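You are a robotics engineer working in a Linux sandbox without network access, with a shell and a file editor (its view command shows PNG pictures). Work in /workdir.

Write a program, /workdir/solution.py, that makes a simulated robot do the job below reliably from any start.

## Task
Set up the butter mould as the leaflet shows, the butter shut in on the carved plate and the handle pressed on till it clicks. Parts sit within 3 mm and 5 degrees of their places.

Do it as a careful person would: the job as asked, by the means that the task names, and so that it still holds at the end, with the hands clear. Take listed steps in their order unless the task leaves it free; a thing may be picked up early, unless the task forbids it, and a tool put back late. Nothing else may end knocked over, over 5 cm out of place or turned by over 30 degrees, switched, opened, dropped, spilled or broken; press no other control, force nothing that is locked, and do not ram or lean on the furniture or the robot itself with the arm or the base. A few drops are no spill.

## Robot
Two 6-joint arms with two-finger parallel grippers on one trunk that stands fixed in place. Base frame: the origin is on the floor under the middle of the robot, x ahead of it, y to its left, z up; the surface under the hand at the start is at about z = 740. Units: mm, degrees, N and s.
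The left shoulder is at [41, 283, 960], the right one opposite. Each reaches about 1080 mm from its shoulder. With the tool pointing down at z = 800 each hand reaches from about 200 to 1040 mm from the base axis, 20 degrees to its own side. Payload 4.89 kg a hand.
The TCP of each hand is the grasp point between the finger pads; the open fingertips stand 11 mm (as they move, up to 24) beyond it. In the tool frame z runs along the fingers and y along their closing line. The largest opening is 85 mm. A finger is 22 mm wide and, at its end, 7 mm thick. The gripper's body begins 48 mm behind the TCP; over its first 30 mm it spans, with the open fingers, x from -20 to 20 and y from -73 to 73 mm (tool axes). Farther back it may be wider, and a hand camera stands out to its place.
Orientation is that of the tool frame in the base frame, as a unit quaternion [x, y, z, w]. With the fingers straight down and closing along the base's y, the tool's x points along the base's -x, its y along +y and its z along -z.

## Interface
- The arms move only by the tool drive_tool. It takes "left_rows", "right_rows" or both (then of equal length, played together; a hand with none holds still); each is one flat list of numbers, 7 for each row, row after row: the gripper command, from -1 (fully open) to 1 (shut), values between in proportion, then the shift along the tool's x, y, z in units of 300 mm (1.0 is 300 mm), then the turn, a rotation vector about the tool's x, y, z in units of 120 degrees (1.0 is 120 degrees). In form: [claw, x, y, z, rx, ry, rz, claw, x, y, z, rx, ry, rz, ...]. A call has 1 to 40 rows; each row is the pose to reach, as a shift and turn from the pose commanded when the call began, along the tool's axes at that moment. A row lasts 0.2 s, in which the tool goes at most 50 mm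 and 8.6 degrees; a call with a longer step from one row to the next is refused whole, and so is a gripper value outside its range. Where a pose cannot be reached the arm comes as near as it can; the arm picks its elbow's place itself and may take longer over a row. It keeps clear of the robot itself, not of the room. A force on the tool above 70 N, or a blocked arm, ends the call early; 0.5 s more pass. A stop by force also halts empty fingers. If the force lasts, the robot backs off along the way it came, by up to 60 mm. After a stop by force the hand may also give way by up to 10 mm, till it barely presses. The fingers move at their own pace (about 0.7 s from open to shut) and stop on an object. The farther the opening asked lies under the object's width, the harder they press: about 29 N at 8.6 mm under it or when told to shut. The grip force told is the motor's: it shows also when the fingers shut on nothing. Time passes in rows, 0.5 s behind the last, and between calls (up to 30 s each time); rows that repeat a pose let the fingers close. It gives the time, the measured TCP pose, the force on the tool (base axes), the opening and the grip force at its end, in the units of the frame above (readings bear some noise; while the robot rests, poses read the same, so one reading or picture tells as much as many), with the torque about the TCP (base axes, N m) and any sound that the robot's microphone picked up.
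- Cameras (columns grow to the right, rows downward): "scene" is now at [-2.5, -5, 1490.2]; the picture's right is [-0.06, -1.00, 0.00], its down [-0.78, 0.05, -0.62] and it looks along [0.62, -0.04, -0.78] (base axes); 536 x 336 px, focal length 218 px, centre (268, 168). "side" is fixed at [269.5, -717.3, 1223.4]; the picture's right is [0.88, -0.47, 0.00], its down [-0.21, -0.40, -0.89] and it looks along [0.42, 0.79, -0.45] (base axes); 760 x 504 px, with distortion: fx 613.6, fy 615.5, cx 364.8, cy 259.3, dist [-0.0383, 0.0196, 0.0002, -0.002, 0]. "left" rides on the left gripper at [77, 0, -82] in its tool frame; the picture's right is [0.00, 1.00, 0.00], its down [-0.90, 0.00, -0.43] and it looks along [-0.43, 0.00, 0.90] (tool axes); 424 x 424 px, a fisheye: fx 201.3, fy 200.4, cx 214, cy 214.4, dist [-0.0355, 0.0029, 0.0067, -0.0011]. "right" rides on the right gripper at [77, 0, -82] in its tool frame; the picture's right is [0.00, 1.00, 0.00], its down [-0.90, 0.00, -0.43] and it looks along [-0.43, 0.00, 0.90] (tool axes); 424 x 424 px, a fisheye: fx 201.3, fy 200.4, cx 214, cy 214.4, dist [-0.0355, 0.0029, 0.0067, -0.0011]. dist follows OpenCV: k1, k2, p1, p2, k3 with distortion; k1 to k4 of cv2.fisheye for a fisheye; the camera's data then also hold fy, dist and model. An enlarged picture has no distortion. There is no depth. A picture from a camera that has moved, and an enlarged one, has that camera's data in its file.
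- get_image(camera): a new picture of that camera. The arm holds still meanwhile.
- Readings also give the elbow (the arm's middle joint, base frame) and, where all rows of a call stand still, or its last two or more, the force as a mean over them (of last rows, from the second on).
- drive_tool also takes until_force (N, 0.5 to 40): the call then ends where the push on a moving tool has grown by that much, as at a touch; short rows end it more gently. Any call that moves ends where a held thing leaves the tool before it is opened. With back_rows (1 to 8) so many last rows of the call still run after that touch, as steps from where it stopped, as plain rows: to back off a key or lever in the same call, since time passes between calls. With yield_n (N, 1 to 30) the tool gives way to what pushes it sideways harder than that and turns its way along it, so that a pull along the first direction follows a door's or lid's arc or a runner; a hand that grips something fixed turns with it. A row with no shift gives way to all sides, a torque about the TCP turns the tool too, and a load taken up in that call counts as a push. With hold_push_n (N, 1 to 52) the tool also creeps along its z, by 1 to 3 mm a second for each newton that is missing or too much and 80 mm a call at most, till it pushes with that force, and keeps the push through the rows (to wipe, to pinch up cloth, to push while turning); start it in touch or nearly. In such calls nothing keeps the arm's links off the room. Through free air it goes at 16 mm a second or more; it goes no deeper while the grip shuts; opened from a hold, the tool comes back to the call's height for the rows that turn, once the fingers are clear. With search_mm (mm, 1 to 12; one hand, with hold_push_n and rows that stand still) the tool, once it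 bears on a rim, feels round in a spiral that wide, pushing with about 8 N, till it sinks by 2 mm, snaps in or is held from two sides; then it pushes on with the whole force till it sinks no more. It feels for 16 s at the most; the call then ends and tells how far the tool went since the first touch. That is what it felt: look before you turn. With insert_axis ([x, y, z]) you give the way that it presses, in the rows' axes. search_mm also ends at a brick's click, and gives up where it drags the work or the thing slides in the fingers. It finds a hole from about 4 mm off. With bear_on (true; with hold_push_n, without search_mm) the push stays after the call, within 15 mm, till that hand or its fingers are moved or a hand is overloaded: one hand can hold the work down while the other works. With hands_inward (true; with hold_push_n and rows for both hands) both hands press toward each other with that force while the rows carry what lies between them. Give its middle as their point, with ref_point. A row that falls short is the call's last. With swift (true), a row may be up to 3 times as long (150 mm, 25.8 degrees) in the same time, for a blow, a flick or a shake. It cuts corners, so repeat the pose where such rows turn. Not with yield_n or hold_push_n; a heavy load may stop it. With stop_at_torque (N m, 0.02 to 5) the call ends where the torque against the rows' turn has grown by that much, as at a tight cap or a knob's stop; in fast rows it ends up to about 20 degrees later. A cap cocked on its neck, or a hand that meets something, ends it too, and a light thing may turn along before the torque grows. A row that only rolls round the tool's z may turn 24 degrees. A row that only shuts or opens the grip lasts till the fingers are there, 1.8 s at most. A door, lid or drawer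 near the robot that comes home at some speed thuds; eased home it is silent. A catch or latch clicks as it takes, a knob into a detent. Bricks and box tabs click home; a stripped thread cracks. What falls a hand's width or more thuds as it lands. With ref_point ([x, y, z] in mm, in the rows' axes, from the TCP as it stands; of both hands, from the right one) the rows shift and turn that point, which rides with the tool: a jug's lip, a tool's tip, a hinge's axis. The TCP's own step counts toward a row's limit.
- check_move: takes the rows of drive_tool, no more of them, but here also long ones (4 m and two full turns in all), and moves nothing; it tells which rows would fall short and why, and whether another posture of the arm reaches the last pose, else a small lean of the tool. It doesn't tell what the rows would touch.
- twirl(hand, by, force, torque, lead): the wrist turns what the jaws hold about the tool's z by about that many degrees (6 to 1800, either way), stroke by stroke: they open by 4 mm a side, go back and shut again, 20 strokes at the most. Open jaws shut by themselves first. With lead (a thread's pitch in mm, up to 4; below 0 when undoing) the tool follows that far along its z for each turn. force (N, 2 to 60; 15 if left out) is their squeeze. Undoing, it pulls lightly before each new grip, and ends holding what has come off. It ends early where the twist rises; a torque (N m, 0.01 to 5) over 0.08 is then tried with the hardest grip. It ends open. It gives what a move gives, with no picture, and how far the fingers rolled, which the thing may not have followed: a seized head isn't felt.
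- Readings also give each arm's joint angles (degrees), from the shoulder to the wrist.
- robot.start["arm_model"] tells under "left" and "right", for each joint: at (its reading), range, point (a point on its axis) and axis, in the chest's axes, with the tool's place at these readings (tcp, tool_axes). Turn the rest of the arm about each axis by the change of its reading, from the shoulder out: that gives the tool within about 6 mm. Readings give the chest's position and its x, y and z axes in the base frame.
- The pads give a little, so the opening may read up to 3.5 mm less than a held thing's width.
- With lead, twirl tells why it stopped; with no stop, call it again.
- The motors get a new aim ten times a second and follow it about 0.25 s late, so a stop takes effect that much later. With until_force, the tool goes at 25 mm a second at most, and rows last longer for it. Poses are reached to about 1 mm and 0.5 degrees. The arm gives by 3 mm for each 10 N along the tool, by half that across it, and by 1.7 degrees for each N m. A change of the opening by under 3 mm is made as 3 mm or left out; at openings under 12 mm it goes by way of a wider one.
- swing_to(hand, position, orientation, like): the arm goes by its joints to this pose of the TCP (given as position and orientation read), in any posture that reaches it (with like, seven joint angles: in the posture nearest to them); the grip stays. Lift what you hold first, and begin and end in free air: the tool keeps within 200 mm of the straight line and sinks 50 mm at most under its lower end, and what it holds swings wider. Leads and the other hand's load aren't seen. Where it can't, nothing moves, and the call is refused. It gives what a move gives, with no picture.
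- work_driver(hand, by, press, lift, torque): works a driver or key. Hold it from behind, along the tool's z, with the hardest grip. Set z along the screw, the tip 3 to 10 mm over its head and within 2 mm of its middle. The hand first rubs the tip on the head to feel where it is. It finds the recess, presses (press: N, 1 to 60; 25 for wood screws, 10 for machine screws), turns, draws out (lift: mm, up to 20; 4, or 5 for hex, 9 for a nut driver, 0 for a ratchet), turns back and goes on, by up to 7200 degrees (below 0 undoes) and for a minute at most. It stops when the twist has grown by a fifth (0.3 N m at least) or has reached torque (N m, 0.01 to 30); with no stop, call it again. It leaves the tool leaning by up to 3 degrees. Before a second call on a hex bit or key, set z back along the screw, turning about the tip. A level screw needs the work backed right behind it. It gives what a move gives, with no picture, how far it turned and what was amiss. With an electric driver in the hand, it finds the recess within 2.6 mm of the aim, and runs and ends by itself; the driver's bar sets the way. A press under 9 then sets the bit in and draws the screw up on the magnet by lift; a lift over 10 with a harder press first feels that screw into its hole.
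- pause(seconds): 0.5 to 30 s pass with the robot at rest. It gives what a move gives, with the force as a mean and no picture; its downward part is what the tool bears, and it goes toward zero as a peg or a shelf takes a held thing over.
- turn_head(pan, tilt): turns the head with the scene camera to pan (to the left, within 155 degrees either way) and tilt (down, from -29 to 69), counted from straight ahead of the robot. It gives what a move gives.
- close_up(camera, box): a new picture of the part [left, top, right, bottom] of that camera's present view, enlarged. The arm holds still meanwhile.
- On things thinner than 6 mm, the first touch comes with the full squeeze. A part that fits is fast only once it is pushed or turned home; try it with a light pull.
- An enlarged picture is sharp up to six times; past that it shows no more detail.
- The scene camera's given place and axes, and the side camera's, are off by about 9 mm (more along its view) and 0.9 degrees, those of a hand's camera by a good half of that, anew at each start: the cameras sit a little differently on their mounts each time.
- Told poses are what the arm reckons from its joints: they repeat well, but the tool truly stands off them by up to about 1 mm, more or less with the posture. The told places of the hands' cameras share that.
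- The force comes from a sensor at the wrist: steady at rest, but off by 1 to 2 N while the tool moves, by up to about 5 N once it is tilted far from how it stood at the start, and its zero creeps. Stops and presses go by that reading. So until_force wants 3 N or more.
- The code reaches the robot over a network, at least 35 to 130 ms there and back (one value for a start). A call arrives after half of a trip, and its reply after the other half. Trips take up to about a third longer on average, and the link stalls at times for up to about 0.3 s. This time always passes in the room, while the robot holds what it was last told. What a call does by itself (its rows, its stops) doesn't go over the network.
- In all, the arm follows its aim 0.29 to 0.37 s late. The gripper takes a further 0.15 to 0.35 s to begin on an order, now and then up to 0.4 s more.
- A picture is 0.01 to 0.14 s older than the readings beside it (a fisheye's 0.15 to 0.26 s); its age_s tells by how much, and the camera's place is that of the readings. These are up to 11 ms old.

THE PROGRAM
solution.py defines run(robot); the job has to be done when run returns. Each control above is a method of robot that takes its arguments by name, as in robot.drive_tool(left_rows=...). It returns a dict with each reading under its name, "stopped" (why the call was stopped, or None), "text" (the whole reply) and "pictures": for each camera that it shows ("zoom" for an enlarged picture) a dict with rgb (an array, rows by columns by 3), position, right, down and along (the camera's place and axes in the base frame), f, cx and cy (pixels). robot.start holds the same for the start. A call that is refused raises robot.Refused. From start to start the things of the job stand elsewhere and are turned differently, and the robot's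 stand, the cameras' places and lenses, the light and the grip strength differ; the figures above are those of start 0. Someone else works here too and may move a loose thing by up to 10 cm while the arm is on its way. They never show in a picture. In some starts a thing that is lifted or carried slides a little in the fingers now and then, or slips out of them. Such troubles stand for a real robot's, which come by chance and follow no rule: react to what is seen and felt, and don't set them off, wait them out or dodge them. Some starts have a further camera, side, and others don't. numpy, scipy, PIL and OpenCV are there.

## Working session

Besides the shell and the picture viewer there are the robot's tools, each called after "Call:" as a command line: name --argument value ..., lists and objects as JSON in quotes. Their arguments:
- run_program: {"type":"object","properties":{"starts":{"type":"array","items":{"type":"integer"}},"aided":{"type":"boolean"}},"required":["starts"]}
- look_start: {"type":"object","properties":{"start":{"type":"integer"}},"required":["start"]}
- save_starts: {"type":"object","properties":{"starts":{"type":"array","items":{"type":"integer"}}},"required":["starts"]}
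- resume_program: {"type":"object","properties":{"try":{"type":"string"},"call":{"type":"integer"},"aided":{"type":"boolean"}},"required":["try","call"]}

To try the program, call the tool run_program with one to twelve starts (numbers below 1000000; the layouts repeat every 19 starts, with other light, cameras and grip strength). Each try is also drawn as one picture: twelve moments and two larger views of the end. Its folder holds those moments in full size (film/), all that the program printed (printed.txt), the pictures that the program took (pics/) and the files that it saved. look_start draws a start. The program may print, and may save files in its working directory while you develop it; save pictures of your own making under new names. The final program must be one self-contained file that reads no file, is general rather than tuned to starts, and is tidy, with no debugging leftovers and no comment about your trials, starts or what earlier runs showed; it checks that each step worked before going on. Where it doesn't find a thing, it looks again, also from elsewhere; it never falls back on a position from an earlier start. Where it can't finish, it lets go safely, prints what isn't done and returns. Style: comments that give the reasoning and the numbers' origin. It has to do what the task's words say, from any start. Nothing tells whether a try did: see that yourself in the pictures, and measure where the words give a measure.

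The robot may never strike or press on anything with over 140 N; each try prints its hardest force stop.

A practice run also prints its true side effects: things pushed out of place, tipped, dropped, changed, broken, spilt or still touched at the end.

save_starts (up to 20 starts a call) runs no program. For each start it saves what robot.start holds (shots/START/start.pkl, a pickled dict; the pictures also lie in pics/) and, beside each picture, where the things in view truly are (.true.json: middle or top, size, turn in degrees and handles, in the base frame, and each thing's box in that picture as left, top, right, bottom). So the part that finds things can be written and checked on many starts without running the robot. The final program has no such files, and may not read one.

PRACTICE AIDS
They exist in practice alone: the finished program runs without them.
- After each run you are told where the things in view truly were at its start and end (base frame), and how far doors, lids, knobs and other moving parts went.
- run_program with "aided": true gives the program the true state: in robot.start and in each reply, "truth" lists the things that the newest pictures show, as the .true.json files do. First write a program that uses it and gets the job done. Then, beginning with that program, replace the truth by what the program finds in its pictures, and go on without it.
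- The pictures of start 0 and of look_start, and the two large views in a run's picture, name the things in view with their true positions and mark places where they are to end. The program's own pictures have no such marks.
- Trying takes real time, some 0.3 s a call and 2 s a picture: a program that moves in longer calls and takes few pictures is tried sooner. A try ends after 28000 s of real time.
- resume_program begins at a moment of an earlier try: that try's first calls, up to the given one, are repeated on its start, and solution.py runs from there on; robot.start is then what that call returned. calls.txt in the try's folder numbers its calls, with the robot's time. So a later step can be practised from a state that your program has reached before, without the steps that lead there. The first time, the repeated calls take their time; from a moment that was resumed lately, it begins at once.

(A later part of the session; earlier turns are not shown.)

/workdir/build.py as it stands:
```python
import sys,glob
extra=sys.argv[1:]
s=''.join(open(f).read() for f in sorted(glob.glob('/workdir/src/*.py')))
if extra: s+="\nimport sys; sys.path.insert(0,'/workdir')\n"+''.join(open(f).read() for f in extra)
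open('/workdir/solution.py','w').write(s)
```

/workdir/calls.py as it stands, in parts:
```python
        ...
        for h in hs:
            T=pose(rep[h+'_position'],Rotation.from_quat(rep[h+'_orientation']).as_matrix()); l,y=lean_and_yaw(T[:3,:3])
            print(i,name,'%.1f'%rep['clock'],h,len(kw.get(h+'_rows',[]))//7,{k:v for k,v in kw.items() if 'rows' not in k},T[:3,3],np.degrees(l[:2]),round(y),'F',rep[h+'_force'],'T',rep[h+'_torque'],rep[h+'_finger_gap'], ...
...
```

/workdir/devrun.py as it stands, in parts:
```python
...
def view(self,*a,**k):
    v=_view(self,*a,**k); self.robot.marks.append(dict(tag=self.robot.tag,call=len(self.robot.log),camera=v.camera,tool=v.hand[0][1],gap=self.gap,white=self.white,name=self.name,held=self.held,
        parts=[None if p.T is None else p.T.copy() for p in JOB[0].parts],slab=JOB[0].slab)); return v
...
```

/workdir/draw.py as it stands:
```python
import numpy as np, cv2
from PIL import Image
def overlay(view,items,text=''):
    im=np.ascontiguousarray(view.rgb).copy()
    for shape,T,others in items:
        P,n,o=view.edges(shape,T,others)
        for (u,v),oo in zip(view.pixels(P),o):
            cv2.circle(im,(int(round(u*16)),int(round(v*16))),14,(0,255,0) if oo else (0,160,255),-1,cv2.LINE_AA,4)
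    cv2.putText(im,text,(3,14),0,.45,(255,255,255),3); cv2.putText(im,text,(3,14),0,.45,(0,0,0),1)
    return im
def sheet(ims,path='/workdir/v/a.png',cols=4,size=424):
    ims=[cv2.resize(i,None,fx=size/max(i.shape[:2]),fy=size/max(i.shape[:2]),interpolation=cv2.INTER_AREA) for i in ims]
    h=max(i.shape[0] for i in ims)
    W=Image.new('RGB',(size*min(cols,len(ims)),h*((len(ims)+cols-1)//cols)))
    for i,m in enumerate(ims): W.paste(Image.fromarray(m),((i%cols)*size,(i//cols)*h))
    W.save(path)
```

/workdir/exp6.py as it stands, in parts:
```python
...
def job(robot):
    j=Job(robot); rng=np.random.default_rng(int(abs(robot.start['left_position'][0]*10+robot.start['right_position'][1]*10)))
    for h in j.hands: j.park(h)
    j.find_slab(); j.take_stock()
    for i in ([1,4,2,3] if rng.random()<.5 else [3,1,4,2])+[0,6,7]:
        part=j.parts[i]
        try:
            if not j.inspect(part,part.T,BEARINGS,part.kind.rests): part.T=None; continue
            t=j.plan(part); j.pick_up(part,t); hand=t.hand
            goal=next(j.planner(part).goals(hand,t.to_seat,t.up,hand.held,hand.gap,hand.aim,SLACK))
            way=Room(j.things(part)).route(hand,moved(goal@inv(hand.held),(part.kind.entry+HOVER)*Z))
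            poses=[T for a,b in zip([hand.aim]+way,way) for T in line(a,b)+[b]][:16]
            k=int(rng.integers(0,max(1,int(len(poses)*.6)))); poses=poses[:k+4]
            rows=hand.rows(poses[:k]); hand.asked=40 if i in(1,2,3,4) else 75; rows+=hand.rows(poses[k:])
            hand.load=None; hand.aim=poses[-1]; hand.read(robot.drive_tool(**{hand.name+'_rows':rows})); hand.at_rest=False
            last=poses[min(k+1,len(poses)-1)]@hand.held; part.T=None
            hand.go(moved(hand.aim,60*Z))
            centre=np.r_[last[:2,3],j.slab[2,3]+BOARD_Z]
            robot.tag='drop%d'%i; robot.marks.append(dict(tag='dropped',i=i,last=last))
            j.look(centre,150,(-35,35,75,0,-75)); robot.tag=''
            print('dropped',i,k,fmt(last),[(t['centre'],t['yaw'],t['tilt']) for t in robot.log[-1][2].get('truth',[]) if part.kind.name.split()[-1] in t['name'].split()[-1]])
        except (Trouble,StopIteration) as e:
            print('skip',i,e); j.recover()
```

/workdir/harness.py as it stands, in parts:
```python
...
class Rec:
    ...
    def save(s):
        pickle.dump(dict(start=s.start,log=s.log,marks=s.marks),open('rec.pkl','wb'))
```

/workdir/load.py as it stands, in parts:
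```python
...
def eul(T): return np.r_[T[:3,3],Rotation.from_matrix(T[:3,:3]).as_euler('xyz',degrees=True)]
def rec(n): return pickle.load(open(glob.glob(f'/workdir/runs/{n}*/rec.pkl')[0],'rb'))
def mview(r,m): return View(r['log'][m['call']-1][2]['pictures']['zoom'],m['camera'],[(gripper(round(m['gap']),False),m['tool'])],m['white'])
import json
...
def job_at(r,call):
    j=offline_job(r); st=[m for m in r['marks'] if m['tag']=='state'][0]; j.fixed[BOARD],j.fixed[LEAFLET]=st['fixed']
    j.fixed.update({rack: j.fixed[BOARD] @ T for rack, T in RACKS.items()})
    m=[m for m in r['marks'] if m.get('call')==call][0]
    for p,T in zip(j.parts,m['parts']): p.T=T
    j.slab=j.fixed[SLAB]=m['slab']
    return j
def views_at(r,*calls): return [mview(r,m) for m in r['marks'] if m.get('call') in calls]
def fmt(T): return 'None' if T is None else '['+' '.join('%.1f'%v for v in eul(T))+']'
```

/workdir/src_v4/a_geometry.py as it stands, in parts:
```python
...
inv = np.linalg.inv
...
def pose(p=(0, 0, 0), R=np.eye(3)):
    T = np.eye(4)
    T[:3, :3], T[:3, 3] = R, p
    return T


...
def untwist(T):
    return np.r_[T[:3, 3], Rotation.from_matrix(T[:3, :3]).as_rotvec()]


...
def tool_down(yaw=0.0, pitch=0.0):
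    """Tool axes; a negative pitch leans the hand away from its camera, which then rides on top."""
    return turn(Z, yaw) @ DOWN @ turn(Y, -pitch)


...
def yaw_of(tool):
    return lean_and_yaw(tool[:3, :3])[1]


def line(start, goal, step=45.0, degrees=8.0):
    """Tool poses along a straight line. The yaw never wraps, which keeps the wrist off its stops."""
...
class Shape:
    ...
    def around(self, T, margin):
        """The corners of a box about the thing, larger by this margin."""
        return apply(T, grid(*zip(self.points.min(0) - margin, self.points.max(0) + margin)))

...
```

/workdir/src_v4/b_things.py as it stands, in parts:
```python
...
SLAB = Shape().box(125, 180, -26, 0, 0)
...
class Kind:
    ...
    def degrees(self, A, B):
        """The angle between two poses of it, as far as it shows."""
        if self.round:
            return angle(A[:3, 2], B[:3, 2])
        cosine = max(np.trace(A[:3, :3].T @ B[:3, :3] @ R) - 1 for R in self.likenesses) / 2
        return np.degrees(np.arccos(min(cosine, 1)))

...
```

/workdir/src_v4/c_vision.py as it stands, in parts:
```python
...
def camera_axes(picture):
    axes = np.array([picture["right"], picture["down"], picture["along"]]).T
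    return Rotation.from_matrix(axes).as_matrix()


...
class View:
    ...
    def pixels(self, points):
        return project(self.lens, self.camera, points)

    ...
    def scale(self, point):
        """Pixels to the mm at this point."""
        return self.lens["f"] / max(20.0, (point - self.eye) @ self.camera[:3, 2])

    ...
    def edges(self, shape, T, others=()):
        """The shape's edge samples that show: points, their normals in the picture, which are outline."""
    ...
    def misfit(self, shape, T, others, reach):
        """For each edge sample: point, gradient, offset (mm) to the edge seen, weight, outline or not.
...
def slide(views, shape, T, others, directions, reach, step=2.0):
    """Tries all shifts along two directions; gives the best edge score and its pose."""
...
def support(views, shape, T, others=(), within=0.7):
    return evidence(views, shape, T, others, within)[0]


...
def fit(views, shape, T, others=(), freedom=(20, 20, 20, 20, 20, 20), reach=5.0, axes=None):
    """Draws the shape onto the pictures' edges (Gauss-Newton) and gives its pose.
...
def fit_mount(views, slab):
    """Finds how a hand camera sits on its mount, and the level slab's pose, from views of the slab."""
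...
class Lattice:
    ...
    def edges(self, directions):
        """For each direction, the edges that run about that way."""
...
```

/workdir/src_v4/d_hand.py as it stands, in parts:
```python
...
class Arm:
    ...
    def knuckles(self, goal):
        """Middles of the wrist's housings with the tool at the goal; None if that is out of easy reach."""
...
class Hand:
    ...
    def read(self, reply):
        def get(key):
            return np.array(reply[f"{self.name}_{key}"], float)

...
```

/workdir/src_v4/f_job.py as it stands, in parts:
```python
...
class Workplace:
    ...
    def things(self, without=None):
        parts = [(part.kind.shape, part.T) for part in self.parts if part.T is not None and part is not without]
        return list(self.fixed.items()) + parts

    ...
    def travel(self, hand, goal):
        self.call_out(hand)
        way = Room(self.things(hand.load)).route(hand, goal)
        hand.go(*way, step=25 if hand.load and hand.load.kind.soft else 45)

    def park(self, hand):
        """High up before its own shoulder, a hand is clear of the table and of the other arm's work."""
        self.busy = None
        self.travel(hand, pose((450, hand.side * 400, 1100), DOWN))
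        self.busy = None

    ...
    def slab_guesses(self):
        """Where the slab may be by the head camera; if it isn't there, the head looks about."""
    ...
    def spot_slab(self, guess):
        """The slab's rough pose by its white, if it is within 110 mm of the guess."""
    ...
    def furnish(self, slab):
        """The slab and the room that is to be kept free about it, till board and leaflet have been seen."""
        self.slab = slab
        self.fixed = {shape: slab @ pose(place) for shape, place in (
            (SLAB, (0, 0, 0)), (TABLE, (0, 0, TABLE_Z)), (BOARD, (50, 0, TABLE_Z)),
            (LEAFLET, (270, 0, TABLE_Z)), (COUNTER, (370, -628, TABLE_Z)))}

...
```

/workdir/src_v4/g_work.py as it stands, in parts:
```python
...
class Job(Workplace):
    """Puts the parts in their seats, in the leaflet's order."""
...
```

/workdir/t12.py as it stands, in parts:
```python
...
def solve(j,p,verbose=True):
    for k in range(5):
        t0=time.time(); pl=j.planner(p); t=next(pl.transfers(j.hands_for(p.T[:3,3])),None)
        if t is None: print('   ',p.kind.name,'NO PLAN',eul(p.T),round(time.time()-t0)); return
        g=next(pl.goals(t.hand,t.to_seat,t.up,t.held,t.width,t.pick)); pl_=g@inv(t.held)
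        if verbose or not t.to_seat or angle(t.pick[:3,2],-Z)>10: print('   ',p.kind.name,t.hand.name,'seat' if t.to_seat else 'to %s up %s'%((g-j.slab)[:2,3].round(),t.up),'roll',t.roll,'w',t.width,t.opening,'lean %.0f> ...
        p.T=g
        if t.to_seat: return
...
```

```bash
cd /workdir && cat > t23.py <<'EOF'
exec(open('load.py').read())
r=rec(sys.argv[1]); k=int(sys.argv[2]); calls=list(map(int,sys.argv[3:]))
vs=views_at(r,*calls); c=max(m['call'] for m in r['marks'] if m.get('call') in calls)
j=job_at(r,c); p=j.parts[k]; o=j.things(p)
T=fit(vs,p.kind.shape,slide(vs,p.kind.shape,p.T,o,(X,Y),6)[1],o,reach=3); print(fmt(T),support(vs,p.kind.shape,T,o))
ims=[]
for v in vs:
    pts,g,off,w,out=v.misfit(p.kind.shape,T,o,1.4)
    print('scale',v.scale(T[:3,3]),v.rgb.shape,'white',v.white,'w',np.percentile(w[out],[5,25,50]),'off',np.percentile(off[out],[5,25,50,75,95]))
    im=v.rgb.copy()
    for px,ww,oo,ou in zip(v.pixels(pts),w,off,out):
        if ou: cv2.circle(im,tuple(np.round(px).astype(int)),1,(255,0,0) if abs(oo)>0.7 else (0,0,255) if ww<0.7 else (0,255,0),-1)
    ims+=[v.rgb.copy(),im]
sheet(ims,cols=4,size=480)
EOF
python3 t23.py 029_start23 6 309 310 311; cp v/a.png v/b.png;  python3 t23.py 029_start23 3 180 181 182; python3 -c "
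from PIL import Image
a,b=Image.open('/workdir/v/a.png'),Image.open('/workdir/v/b.png'); W=Image.new('RGB',(a.width,a.height+b.height)); W.paste(b,(0,0)); W.paste(a,(0,b.height)); W.save('/workdir/v/a.png')"
```

```text
[855.6 22.8 770.7 1.3 0.3 89.5] 0.7955211898655568
scale 2.4089030108589977 (424, 424, 3) white [170. 174. 179.] w [0.94 1.   1.  ] off [-0.96 -0.38  0.01  0.46  1.03]
scale 2.3980568474374566 (424, 424, 3) white [170. 174. 179.] w [1. 1. 1.] off [-0.74 -0.43 -0.14  0.05  0.55]
[819.0 299.7 781.0 0.1 -0.0 91.1] 0.7
scale 2.211188550406189 (424, 424, 3) white [170. 174. 179.] w [1. 1. 1.] off [-0.71 -0.27 -0.01  0.09  0.54]
scale 2.203951907790106 (424, 424, 3) white [170. 174. 179.] w [1. 1. 1.] off [-1.18 -0.4   0.14  0.77  1.19]
```

View /workdir/v/a.png

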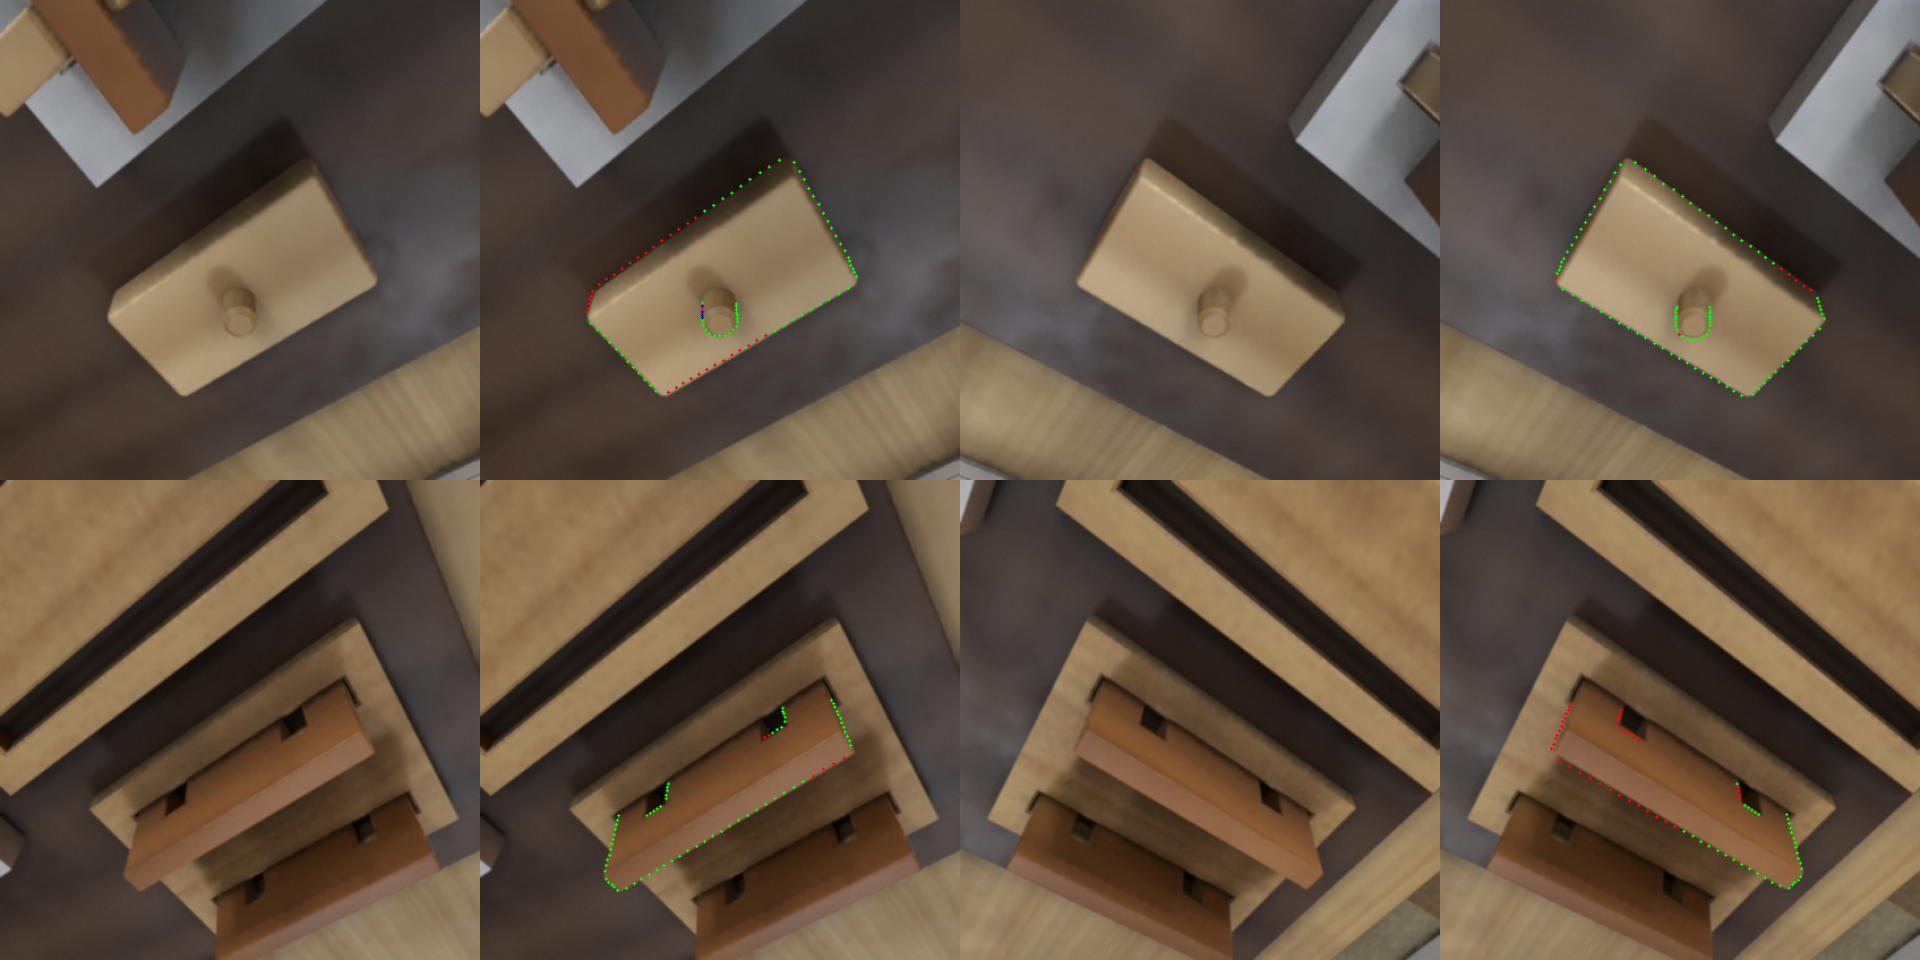

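```bash
cd /workdir && cat > t24.py <<'EOF'
exec(open('load.py').read())
r=rec(sys.argv[1])
for m in r['marks']:
    if 'call' in m and ('inspect' in m['tag'] or 'calib' in m['tag'] or 'astray' in m['tag']):
        c=m['call']; n=m['name']; rep=r['log'][c-1][2]; prev=r['log'][c-2][2]; pic=rep['pictures']['zoom']
        P=pose(prev[n+'_position'],Rotation.from_quat(prev[n+'_orientation']).as_matrix())
        d=untwist(inv(P)@m['tool'])
        out=''
        if 'calib' not in m['tag'] and m['slab'] is not None:
            j=job_at(r,c); v=mview(r,m); o=[t for t in j.things() if t[0] is not SLAB]
            if len(v.edges(SLAB,j.slab,o)[0])>60:
                T=fit([v],SLAB,j.slab,o,(3,3,0.1,0.02,0.02,2),4); out=f'slab {fmt(T)} {support([v],SLAB,T,o):.2f}'
        print(c,n,m['tag'][-12:],'yaw %.0f'%yaw_of(m['tool']),'age',pic.get('age_s'),'dt %.2f'%(rep.get('clock',0)-prev['clock']),'drot',np.degrees(d[3:]),out)
EOF
python3 t24.py 029_start23 | head -60
```

```text
7 left /calibrate yaw 75 age 0.193 dt -13.00 drot [-0.09  0.11  0.06] 
9 left /calibrate yaw 0 age 0.194 dt -17.30 drot [-0.19  0.14  0.11] 
11 left /calibrate yaw -75 age 0.175 dt -21.20 drot [-0.22  0.04  0.07] 
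14 right /calibrate yaw -75 age 0.195 dt -29.60 drot [-0.08  0.09 -0.03] 
16 right /calibrate yaw 0 age 0.195 dt -33.80 drot [-0.02  0.12  0.1 ] 
18 right /calibrate yaw 75 age 0.21 dt -37.70 drot [-0.03  0.08 -0.03] 
37 left find/inspect yaw -35 age 0.204 dt -91.60 drot [-0.17  0.1  -0.01] 
39 left find/inspect yaw 35 age 0.185 dt -95.30 drot [-0.09  0.18  0.03] 
99 left find/inspect yaw -35 age 0.184 dt -166.70 drot [-0.16  0.05  0.02] 
101 left find/inspect yaw 35 age 0.175 dt -170.40 drot [-0.09  0.13  0.06] 
122 left find/inspect yaw -35 age 0.173 dt -202.60 drot [-0.16  0.01  0.05] slab [734.1 100.2 779.2 -0.0 0.0 0.4] 1.00
124 left find/inspect yaw 35 age 0.174 dt -206.30 drot [-0.13  0.02  0.03] slab [732.9 100.2 779.2 -0.0 0.0 0.3] 1.00
126 left find/inspect yaw -35 age 0.179 dt -215.40 drot [-0.25 -0.01  0.08] slab [736.4 101.0 778.9 -0.0 0.0 0.5] 0.87
128 left find/inspect yaw 35 age 0.203 dt -219.10 drot [-0.1   0.19 -0.03] 
149 left find/inspect yaw -35 age 0.175 dt -261.00 drot [-0.15  0.12 -0.01] slab [733.9 100.0 779.2 -0.0 -0.0 0.3] 1.00
151 left find/inspect yaw 35 age 0.19 dt -264.60 drot [-0.07  0.12  0.1 ] slab [732.2 99.8 779.2 -0.0 -0.0 0.4] 1.00
153 left find/inspect yaw -35 age 0.19 dt -276.50 drot [-0.16  0.13  0.08] slab [735.8 98.7 779.5 -0.0 0.0 0.2] 0.95
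155 left find/inspect yaw 35 age 0.201 dt -280.20 drot [-0.13  0.14  0.06] 
176 left find/inspect yaw -35 age 0.179 dt -312.50 drot [-0.12  0.04 -0.01] slab [733.7 100.2 779.8 0.0 0.0 0.3] 0.97
178 left find/inspect yaw 35 age 0.203 dt -316.20 drot [-0.11  0.15 -0.05] slab [732.3 100.2 779.8 -0.0 0.0 0.4] 0.93
180 left find/inspect yaw -35 age 0.175 dt -330.00 drot [-0.19  0.05 -0.02] 
182 left find/inspect yaw 35 age 0.18 dt -333.70 drot [-0.1   0.07 -0.03] 
203 left find/inspect yaw -35 age 0.183 dt -374.40 drot [-0.16  0.11  0.04] 
205 left find/inspect yaw 35 age 0.174 dt -378.10 drot [-0.07  0.08  0.11] slab [732.3 100.4 779.4 -0.0 -0.0 0.4] 0.92
207 left find/inspect yaw -35 age 0.195 dt -387.60 drot [-0.13  0.   -0.05] 
209 left find/inspect yaw 35 age 0.2 dt -391.20 drot [-0.09  0.17  0.06] 
230 left find/inspect yaw -35 age 0.184 dt -424.60 drot [-0.16  0.02 -0.02] slab [734.1 99.8 779.6 0.0 -0.0 0.4] 0.96
232 left find/inspect yaw 35 age 0.188 dt -428.20 drot [-0.08  0.15  0.02] 
234 left /astray yaw -35 age 0.179 dt -432.10 drot [-0.15  0.1   0.  ] slab [733.8 100.0 779.5 -0.0 0.0 0.3] 1.00
236 left /astray yaw 35 age 0.194 dt -435.70 drot [-0.06  0.12  0.  ] slab [732.2 100.0 779.4 -0.0 0.0 0.4] 1.00
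239 right find/inspect yaw -35 age 0.191 dt -442.80 drot [-0.04  0.09  0.06] 
241 right find/inspect yaw 35 age 0.206 dt -446.40 drot [0.02 0.05 0.04] 
248 right find/inspect yaw -35 age 0.202 dt -458.20 drot [-0.04 -0.    0.03] 
250 right find/inspect yaw 35 age 0.217 dt -461.80 drot [ 0.07  0.08 -0.  ] 
259 right find/inspect yaw -75 age 0.209 dt -491.90 drot [-0.02 -0.02  0.09] 
261 right find/inspect yaw -0 age 0.19 dt -495.80 drot [0.03 0.04 0.01] 
263 right find/inspect yaw 75 age 0.218 dt -499.60 drot [-0.04  0.05 -0.04] 
287 left find/inspect yaw -35 age 0.188 dt -537.40 drot [-0.15  0.08  0.04] 
289 left find/inspect yaw 35 age 0.19 dt -541.00 drot [-0.05  0.11  0.01] 
293 left find/inspect yaw -35 age 0.198 dt -561.50 drot [-0.16  0.11  0.03] 
295 left find/inspect yaw 35 age 0.179 dt -565.30 drot [-0.06  0.09  0.1 ] 
299 left find/inspect yaw -35 age 0.2 dt -586.80 drot [-0.24  0.01 -0.  ] 
301 left find/inspect yaw 35 age 0.181 dt -590.40 drot [-0.13  0.03 -0.01] 
305 left find/inspect yaw -35 age 0.191 dt -612.50 drot [-0.17  0.02  0.1 ] 
307 left find/inspect yaw 35 age 0.196 dt -616.20 drot [-0.07  0.1  -0.03] 
309 left find/inspect yaw -35 age 0.2 dt -620.20 drot [-0.09  0.11  0.01] 
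311 left find/inspect yaw 35 age 0.191 dt -623.90 drot [-0.07  0.18  0.08] 
332 left find/inspect yaw -35 age 0.192 dt -662.50 drot [-0.2   0.15  0.03] slab [733.6 100.1 779.5 -0.0 0.0 0.3] 1.00
334 left find/inspect yaw 35 age 0.204 dt -666.10 drot [-0.1   0.02  0.09] slab [732.6 100.0 779.4 -0.0 -0.0 0.4] 1.00
336 left find/inspect yaw -35 age 0.178 dt -670.10 drot [-0.21  0.12 -0.01] 
338 left find/inspect yaw 35 age 0.179 dt -674.00 drot [-0.04  0.11  0.1 ] 
359 left find/inspect yaw -35 age 0.194 dt -704.70 drot [-0.12  0.06  0.11] 
361 left find/inspect yaw 35 age 0.186 dt -708.40 drot [-0.14  0.13  0.02] 
368 left /astray yaw -35 age 0.188 dt -721.00 drot [-0.15 -0.03 -0.02] slab [733.8 100.1 779.5 -0.0 0.0 0.3] 1.00
370 left /astray yaw 35 age 0.203 dt -724.60 drot [-0.08  0.05  0.05] slab [732.1 99.9 779.4 -0.0 0.0 0.4] 0.99
```

```bash
cd /workdir && cat > t25.py <<'EOF'
exec(open('load.py').read())
for n in sys.argv[1:]:
  r=rec(n); print(n)
  for name in ('left','right'):
    st=r['start']; lens=st['pictures'][name]
    P=pose(st[name+'_position'],Rotation.from_quat(st[name+'_orientation']).as_matrix())
    told=inv(P)@pose(lens['position'],camera_axes(lens))
    ms=[m for m in r['marks'] if 'calib' in m['tag'] and m['name']==name]
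    vs=[mview(r,m) for m in ms]
    err,slab=fit_mount(vs,ms[0]['slab'])
    print(name,'mount',fmt(err),'slab',fmt(slab),'told',fmt(told))
    for v in vs:
        T=fit([v],SLAB,slab,(),(9,9,9,3,3,3),2); U=fit([v],SLAB,slab,(),(9,9,.01,.001,.001,3),2)
        print('   ',eul(inv(slab)@T),eul(inv(slab)@U)[[0,1,5]], 'rms %.2f'%np.std(v.misfit(SLAB,slab,(),1.5)[2]))
EOF
python3 t25.py 029_start23 029_start22 029_start24 029_start28 029_start32 029_start33
```

```text
029_start23
left mount [-1.5 -3.4 -3.4 0.1 0.7 0.0] slab [733.9 99.9 779.9 -0.0 0.0 0.3] told [77.6 -0.1 -82.2 -25.6 -0.1 89.9]
    [ 0.16  0.16  0.23 -0.32  0.56 -0.05] [ 0.01  0.   -0.01] rms 0.13
    [ 0.08  0.28  0.24 -0.24  0.15  0.03] [-0.    0.01  0.  ] rms 0.25
    [-0.06  0.23 -0.28 -0.37 -0.21 -0.05] [ 0.   -0.01 -0.01] rms 0.16
right mount [3.4 -2.0 5.6 0.4 -0.1 -0.7] slab [734.9 100.3 778.2 -0.0 0.0 -0.1] told [76.5 -1.3 -80.9 -25.6 -0.0 89.9]
    [-0.04 -0.01  0.02 -0.   -0.11 -0.01] [-0.01 -0.01 -0.01] rms 0.03
    [ 0.01  0.02 -0.04 -0.01  0.07  0.01] [0.   0.01 0.  ] rms 0.15
    [-0.03  0.07 -0.01 -0.15 -0.07  0.  ] [ 0. -0.  0.] rms 0.08
029_start22
left mount [-4.4 -3.4 9.7 -0.2 -0.0 0.2] slab [784.9 -50.3 778.1 0.0 -0.0 -0.0] told [77.0 -0.7 -82.4 -25.4 -0.0 90.0]
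    [-0.01  0.04  0.04 -0.06 -0.02  0.01] [-0.    0.01  0.01] rms 0.04
    [ 0.02  0.03 -0.01 -0.04  0.07  0.02] [ 0.   -0.    0.02] rms 0.06
    [-0.12  0.03 -0.05 -0.03 -0.26 -0.08] [-0.02  0.   -0.04] rms 0.11
right mount [3.7 3.9 6.3 -0.4 0.4 0.3] slab [785.3 -50.4 779.1 0.0 0.0 -0.1] told [75.7 -0.2 -80.8 -25.4 0.1 89.9]
    [-0.02 -0.03  0.    0.05 -0.03  0.01] [-0.    0.01  0.01] rms 0.03
    [ 0.03 -0.04 -0.04  0.06  0.15 -0.02] [ 0.    0.01 -0.01] rms 0.15
    [-0.04 -0.04 -0.08  0.07 -0.14  0.01] [-0.    0.01 -0.01] rms 0.09
029_start24
left mount [-1.3 -2.9 -1.2 -0.0 -0.1 -0.1] slab [734.9 100.1 779.0 0.0 -0.0 -0.1] told [77.3 -0.1 -82.4 -25.5 -0.0 90.0]
    [-0.04  0.06  0.06 -0.08 -0.11  0.01] [-0.    0.01  0.02] rms 0.04
    [ 0.03 -0.05 -0.09  0.06  0.17  0.03] [ 0.01 -0.    0.02] rms 0.19
    [-0.08 -0.06  0.05  0.11 -0.2  -0.05] [-0.01 -0.   -0.03] rms 0.10
right mount [-0.9 2.8 -2.0 0.6 -0.3 -0.2] slab [734.9 99.7 777.9 0.0 -0.0 -0.2] told [76.7 -0.9 -81.0 -25.6 -0.0 90.0]
    [-0.05 -0.   -0.01  0.   -0.15 -0.02] [-0.01 -0.   -0.02] rms 0.04
    [-0.01 -0.17 -0.11  0.22  0.02 -0.01] [0.   0.02 0.03] rms 0.18
    [-0.04  0.05  0.07 -0.08 -0.12 -0.01] [ 0.    0.   -0.02] rms 0.11
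029_start28
left mount [-1.5 -3.6 -4.5 -0.5 -0.5 -0.1] slab [634.9 50.0 778.0 -0.0 -0.0 -0.2] told [77.4 -0.0 -82.2 -25.5 0.0 90.1]
    [-0.03 -0.03 -0.07  0.06 -0.09  0.03] [-0.01 -0.    0.02] rms 0.04
    [-0.   -0.09 -0.12  0.09  0.1  -0.03] [-0.   -0.01 -0.01] rms 0.16
    [-0.12  0.01  0.11 -0.04 -0.25 -0.03] [0.   0.01 0.01] rms 0.11
right mount [-0.8 -1.9 7.4 0.2 -0.1 -0.6] slab [635.2 49.6 779.4 -0.0 -0.0 0.0] told [76.3 -1.0 -80.6 -25.5 0.0 90.0]
    [-0.03 -0.04  0.04  0.04 -0.09  0.02] [ 0.   -0.02  0.02] rms 0.04
    [ 0.03  0.1   0.01 -0.09  0.13  0.03] [-0.01  0.01  0.01] rms 0.15
    [-0.02 -0.02 -0.07 -0.02 -0.11 -0.01] [ 0.02 -0.01 -0.03] rms 0.08
029_start32
left mount [-0.9 -4.2 -10.2 -0.0 0.1 0.0] slab [784.7 -0.5 780.1 -0.0 -0.0 -0.1] told [76.2 -0.3 -82.3 -25.6 -0.1 90.0]
    [-0.07  0.04 -0.05 -0.06 -0.19  0.02] [-0.01 -0.    0.02] rms 0.06
    [-0.06 -0.16  0.04  0.16 -0.29 -0.04] [ 0.   -0.01 -0.01] rms 0.14
    [-0.23  0.12 -0.16 -0.24 -0.6  -0.09] [0. 0. 0.] rms 0.15
right mount [-0.5 2.5 -6.2 0.3 0.3 0.1] slab [785.0 -0.5 779.3 -0.0 -0.0 -0.2] told [75.9 0.7 -80.9 -25.5 -0.0 90.0]
    [-0.04 -0.   -0.    0.   -0.14  0.01] [0.   0.   0.01] rms 0.03
    [-0.   -0.11 -0.06  0.14  0.01 -0.02] [ 0.01  0.   -0.01] rms 0.25
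    [-0.07  0.01 -0.05 -0.02 -0.19  0.02] [-0.01  0.01 -0.  ] rms 0.10
029_start33
left mount [1.4 -1.5 6.9 -0.2 0.4 0.5] slab [683.8 0.2 779.3 0.0 -0.0 -0.1] told [76.4 -0.5 -82.3 -25.4 0.1 90.0]
    [-0.04 -0.12 -0.11  0.2  -0.15  0.06] [-0.02  0.01  0.05] rms 0.08
    [-0.01 -0.14  0.06  0.14 -0.08  0.01] [ 0.   -0.    0.03] rms 0.11
    [-0.1   0.02 -0.12  0.04 -0.23 -0.08] [-0.03  0.   -0.05] rms 0.12
right mount [6.5 -1.8 -5.6 -0.0 0.2 0.1] slab [685.4 -0.8 778.8 0.0 -0.0 -0.3] told [76.4 1.1 -80.7 -25.5 0.1 89.9]
    [ 0.01 -0.19  0.15  0.35  0.18  0.05] [-0.01 -0.    0.05] rms 0.09
    [ 0.03 -0.25  0.07  0.29  0.07 -0.01] [ 0.01 -0.    0.02] rms 0.16
    [-0.07 -0.15 -0.34  0.12 -0.31  0.  ] [ 0.02 -0.   -0.03] rms 0.16
```

```bash
cd /workdir && cat > t26.py <<'EOF'
exec(open('load.py').read())
ims=[]
for n,name in zip(sys.argv[1::2],sys.argv[2::2]):
    r=rec(n)
    ms=[m for m in r['marks'] if 'calib' in m['tag'] and m['name']==name]
    vs=[mview(r,m) for m in ms]
    err,slab=fit_mount(vs,ms[0]['slab'])
    for v in vs:
        pts,g,off,w,out=v.misfit(SLAB,slab,(),1.5)
        im=cv2.resize(v.rgb,None,fx=1.5,fy=1.5)
        P,nn,_=v.edges(SLAB,slab,())
        for px,ww,oo,ou,nv in zip(v.pixels(pts),w,off,out,nn):
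            a=(px+.5)*1.5; cv2.line(im,tuple(np.round(a).astype(int)),tuple(np.round(a+nv*oo*40).astype(int)),(255,0,0) if ou else (0,160,255),1)
        ims.append(im)
sheet(ims,cols=3,size=636)
EOF
python3 t26.py 029_start23 left 029_start32 left
```

```text
(no output)
```

View /workdir/v/a.png

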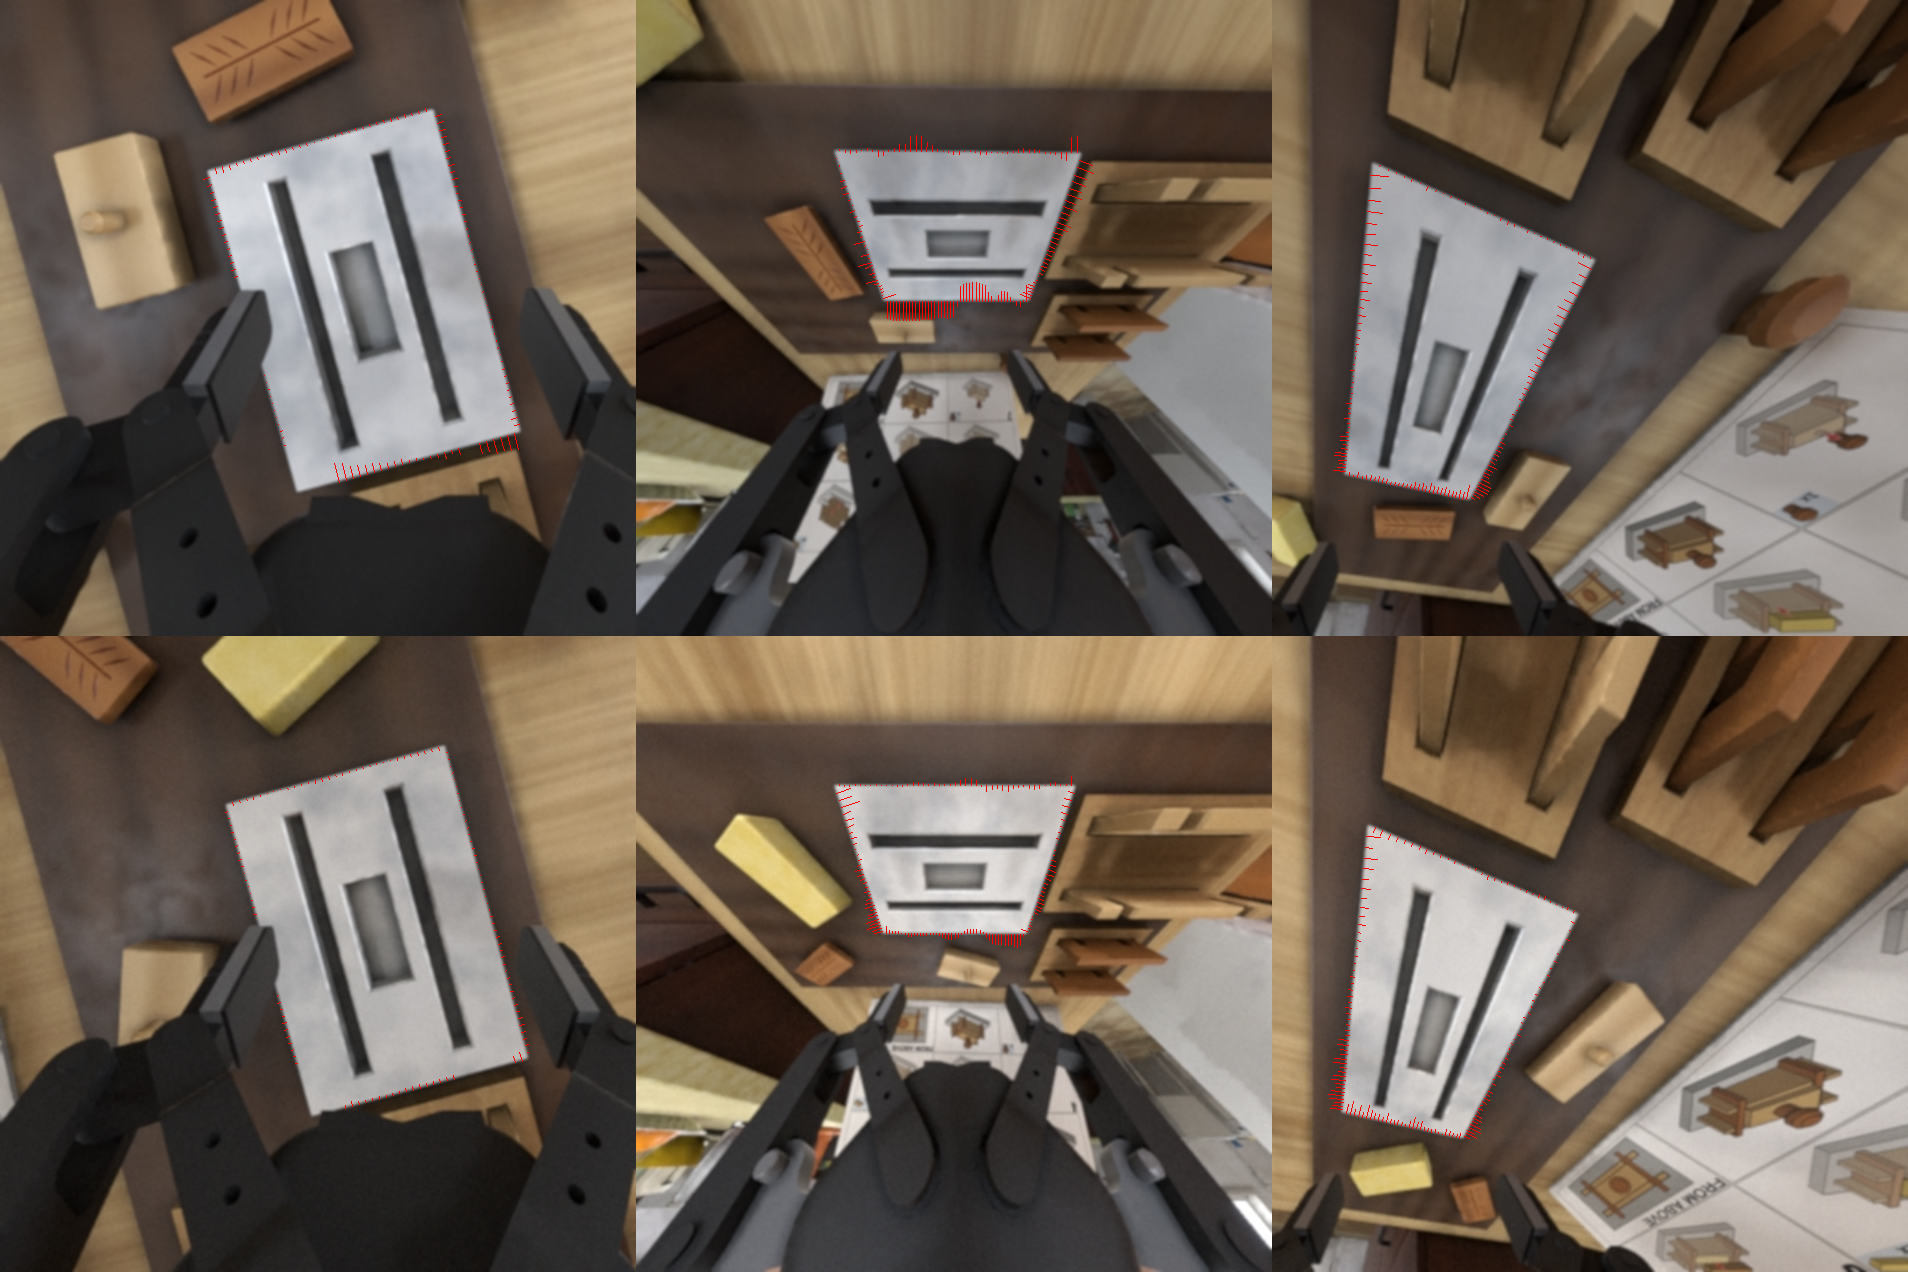

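```bash
cd /workdir && cat > exp7.py <<'EOF'
VIEWS=((75,-25,190,-30,-40),(60,-10,130,-20,-30),(0,12,160,-30,0),(0,-15,135,-40,0),(-75,12,180,-30,40),(-60,-10,130,-20,30),(-75,-15,290,-30,40),(0,0,300,-50,0),(75,0,290,-30,-40),(35,15,200,-87,-61),(-35,15,200,-87,61))
def job(robot):
    j=Job(robot)
    for hand in j.hands: j.park(hand)
    for guess in j.slab_guesses():
        slab=j.spot_slab(guess)
        if slab is not None: break
    j.furnish(slab); robot.tag='calib'
    for hand in sorted(j.hands,key=lambda h:h is not j.busy):
        for yaw,pitch,height,dx,dy in VIEWS:
            R=tool_down(yaw*hand.side,pitch); eye=j.slab[:3,3]+(dx,dy*hand.side,height)
            T=pose(eye-R@hand.told_mount[:3,3],R)
            print(hand.name,yaw,pitch,height,hand.arm.knuckles(T) is not None,T[2,3]-j.slab[2,3])
            try:
                j.travel(hand,T); hand.view(SLAB.around(j.slab,20),hand.told_mount); robot.marks[-1]['v']=(yaw,pitch,height)
            except Trouble as e: print(e)
EOF
python3 build.py devrun.py exp7.py
```

```text
(no output)
```

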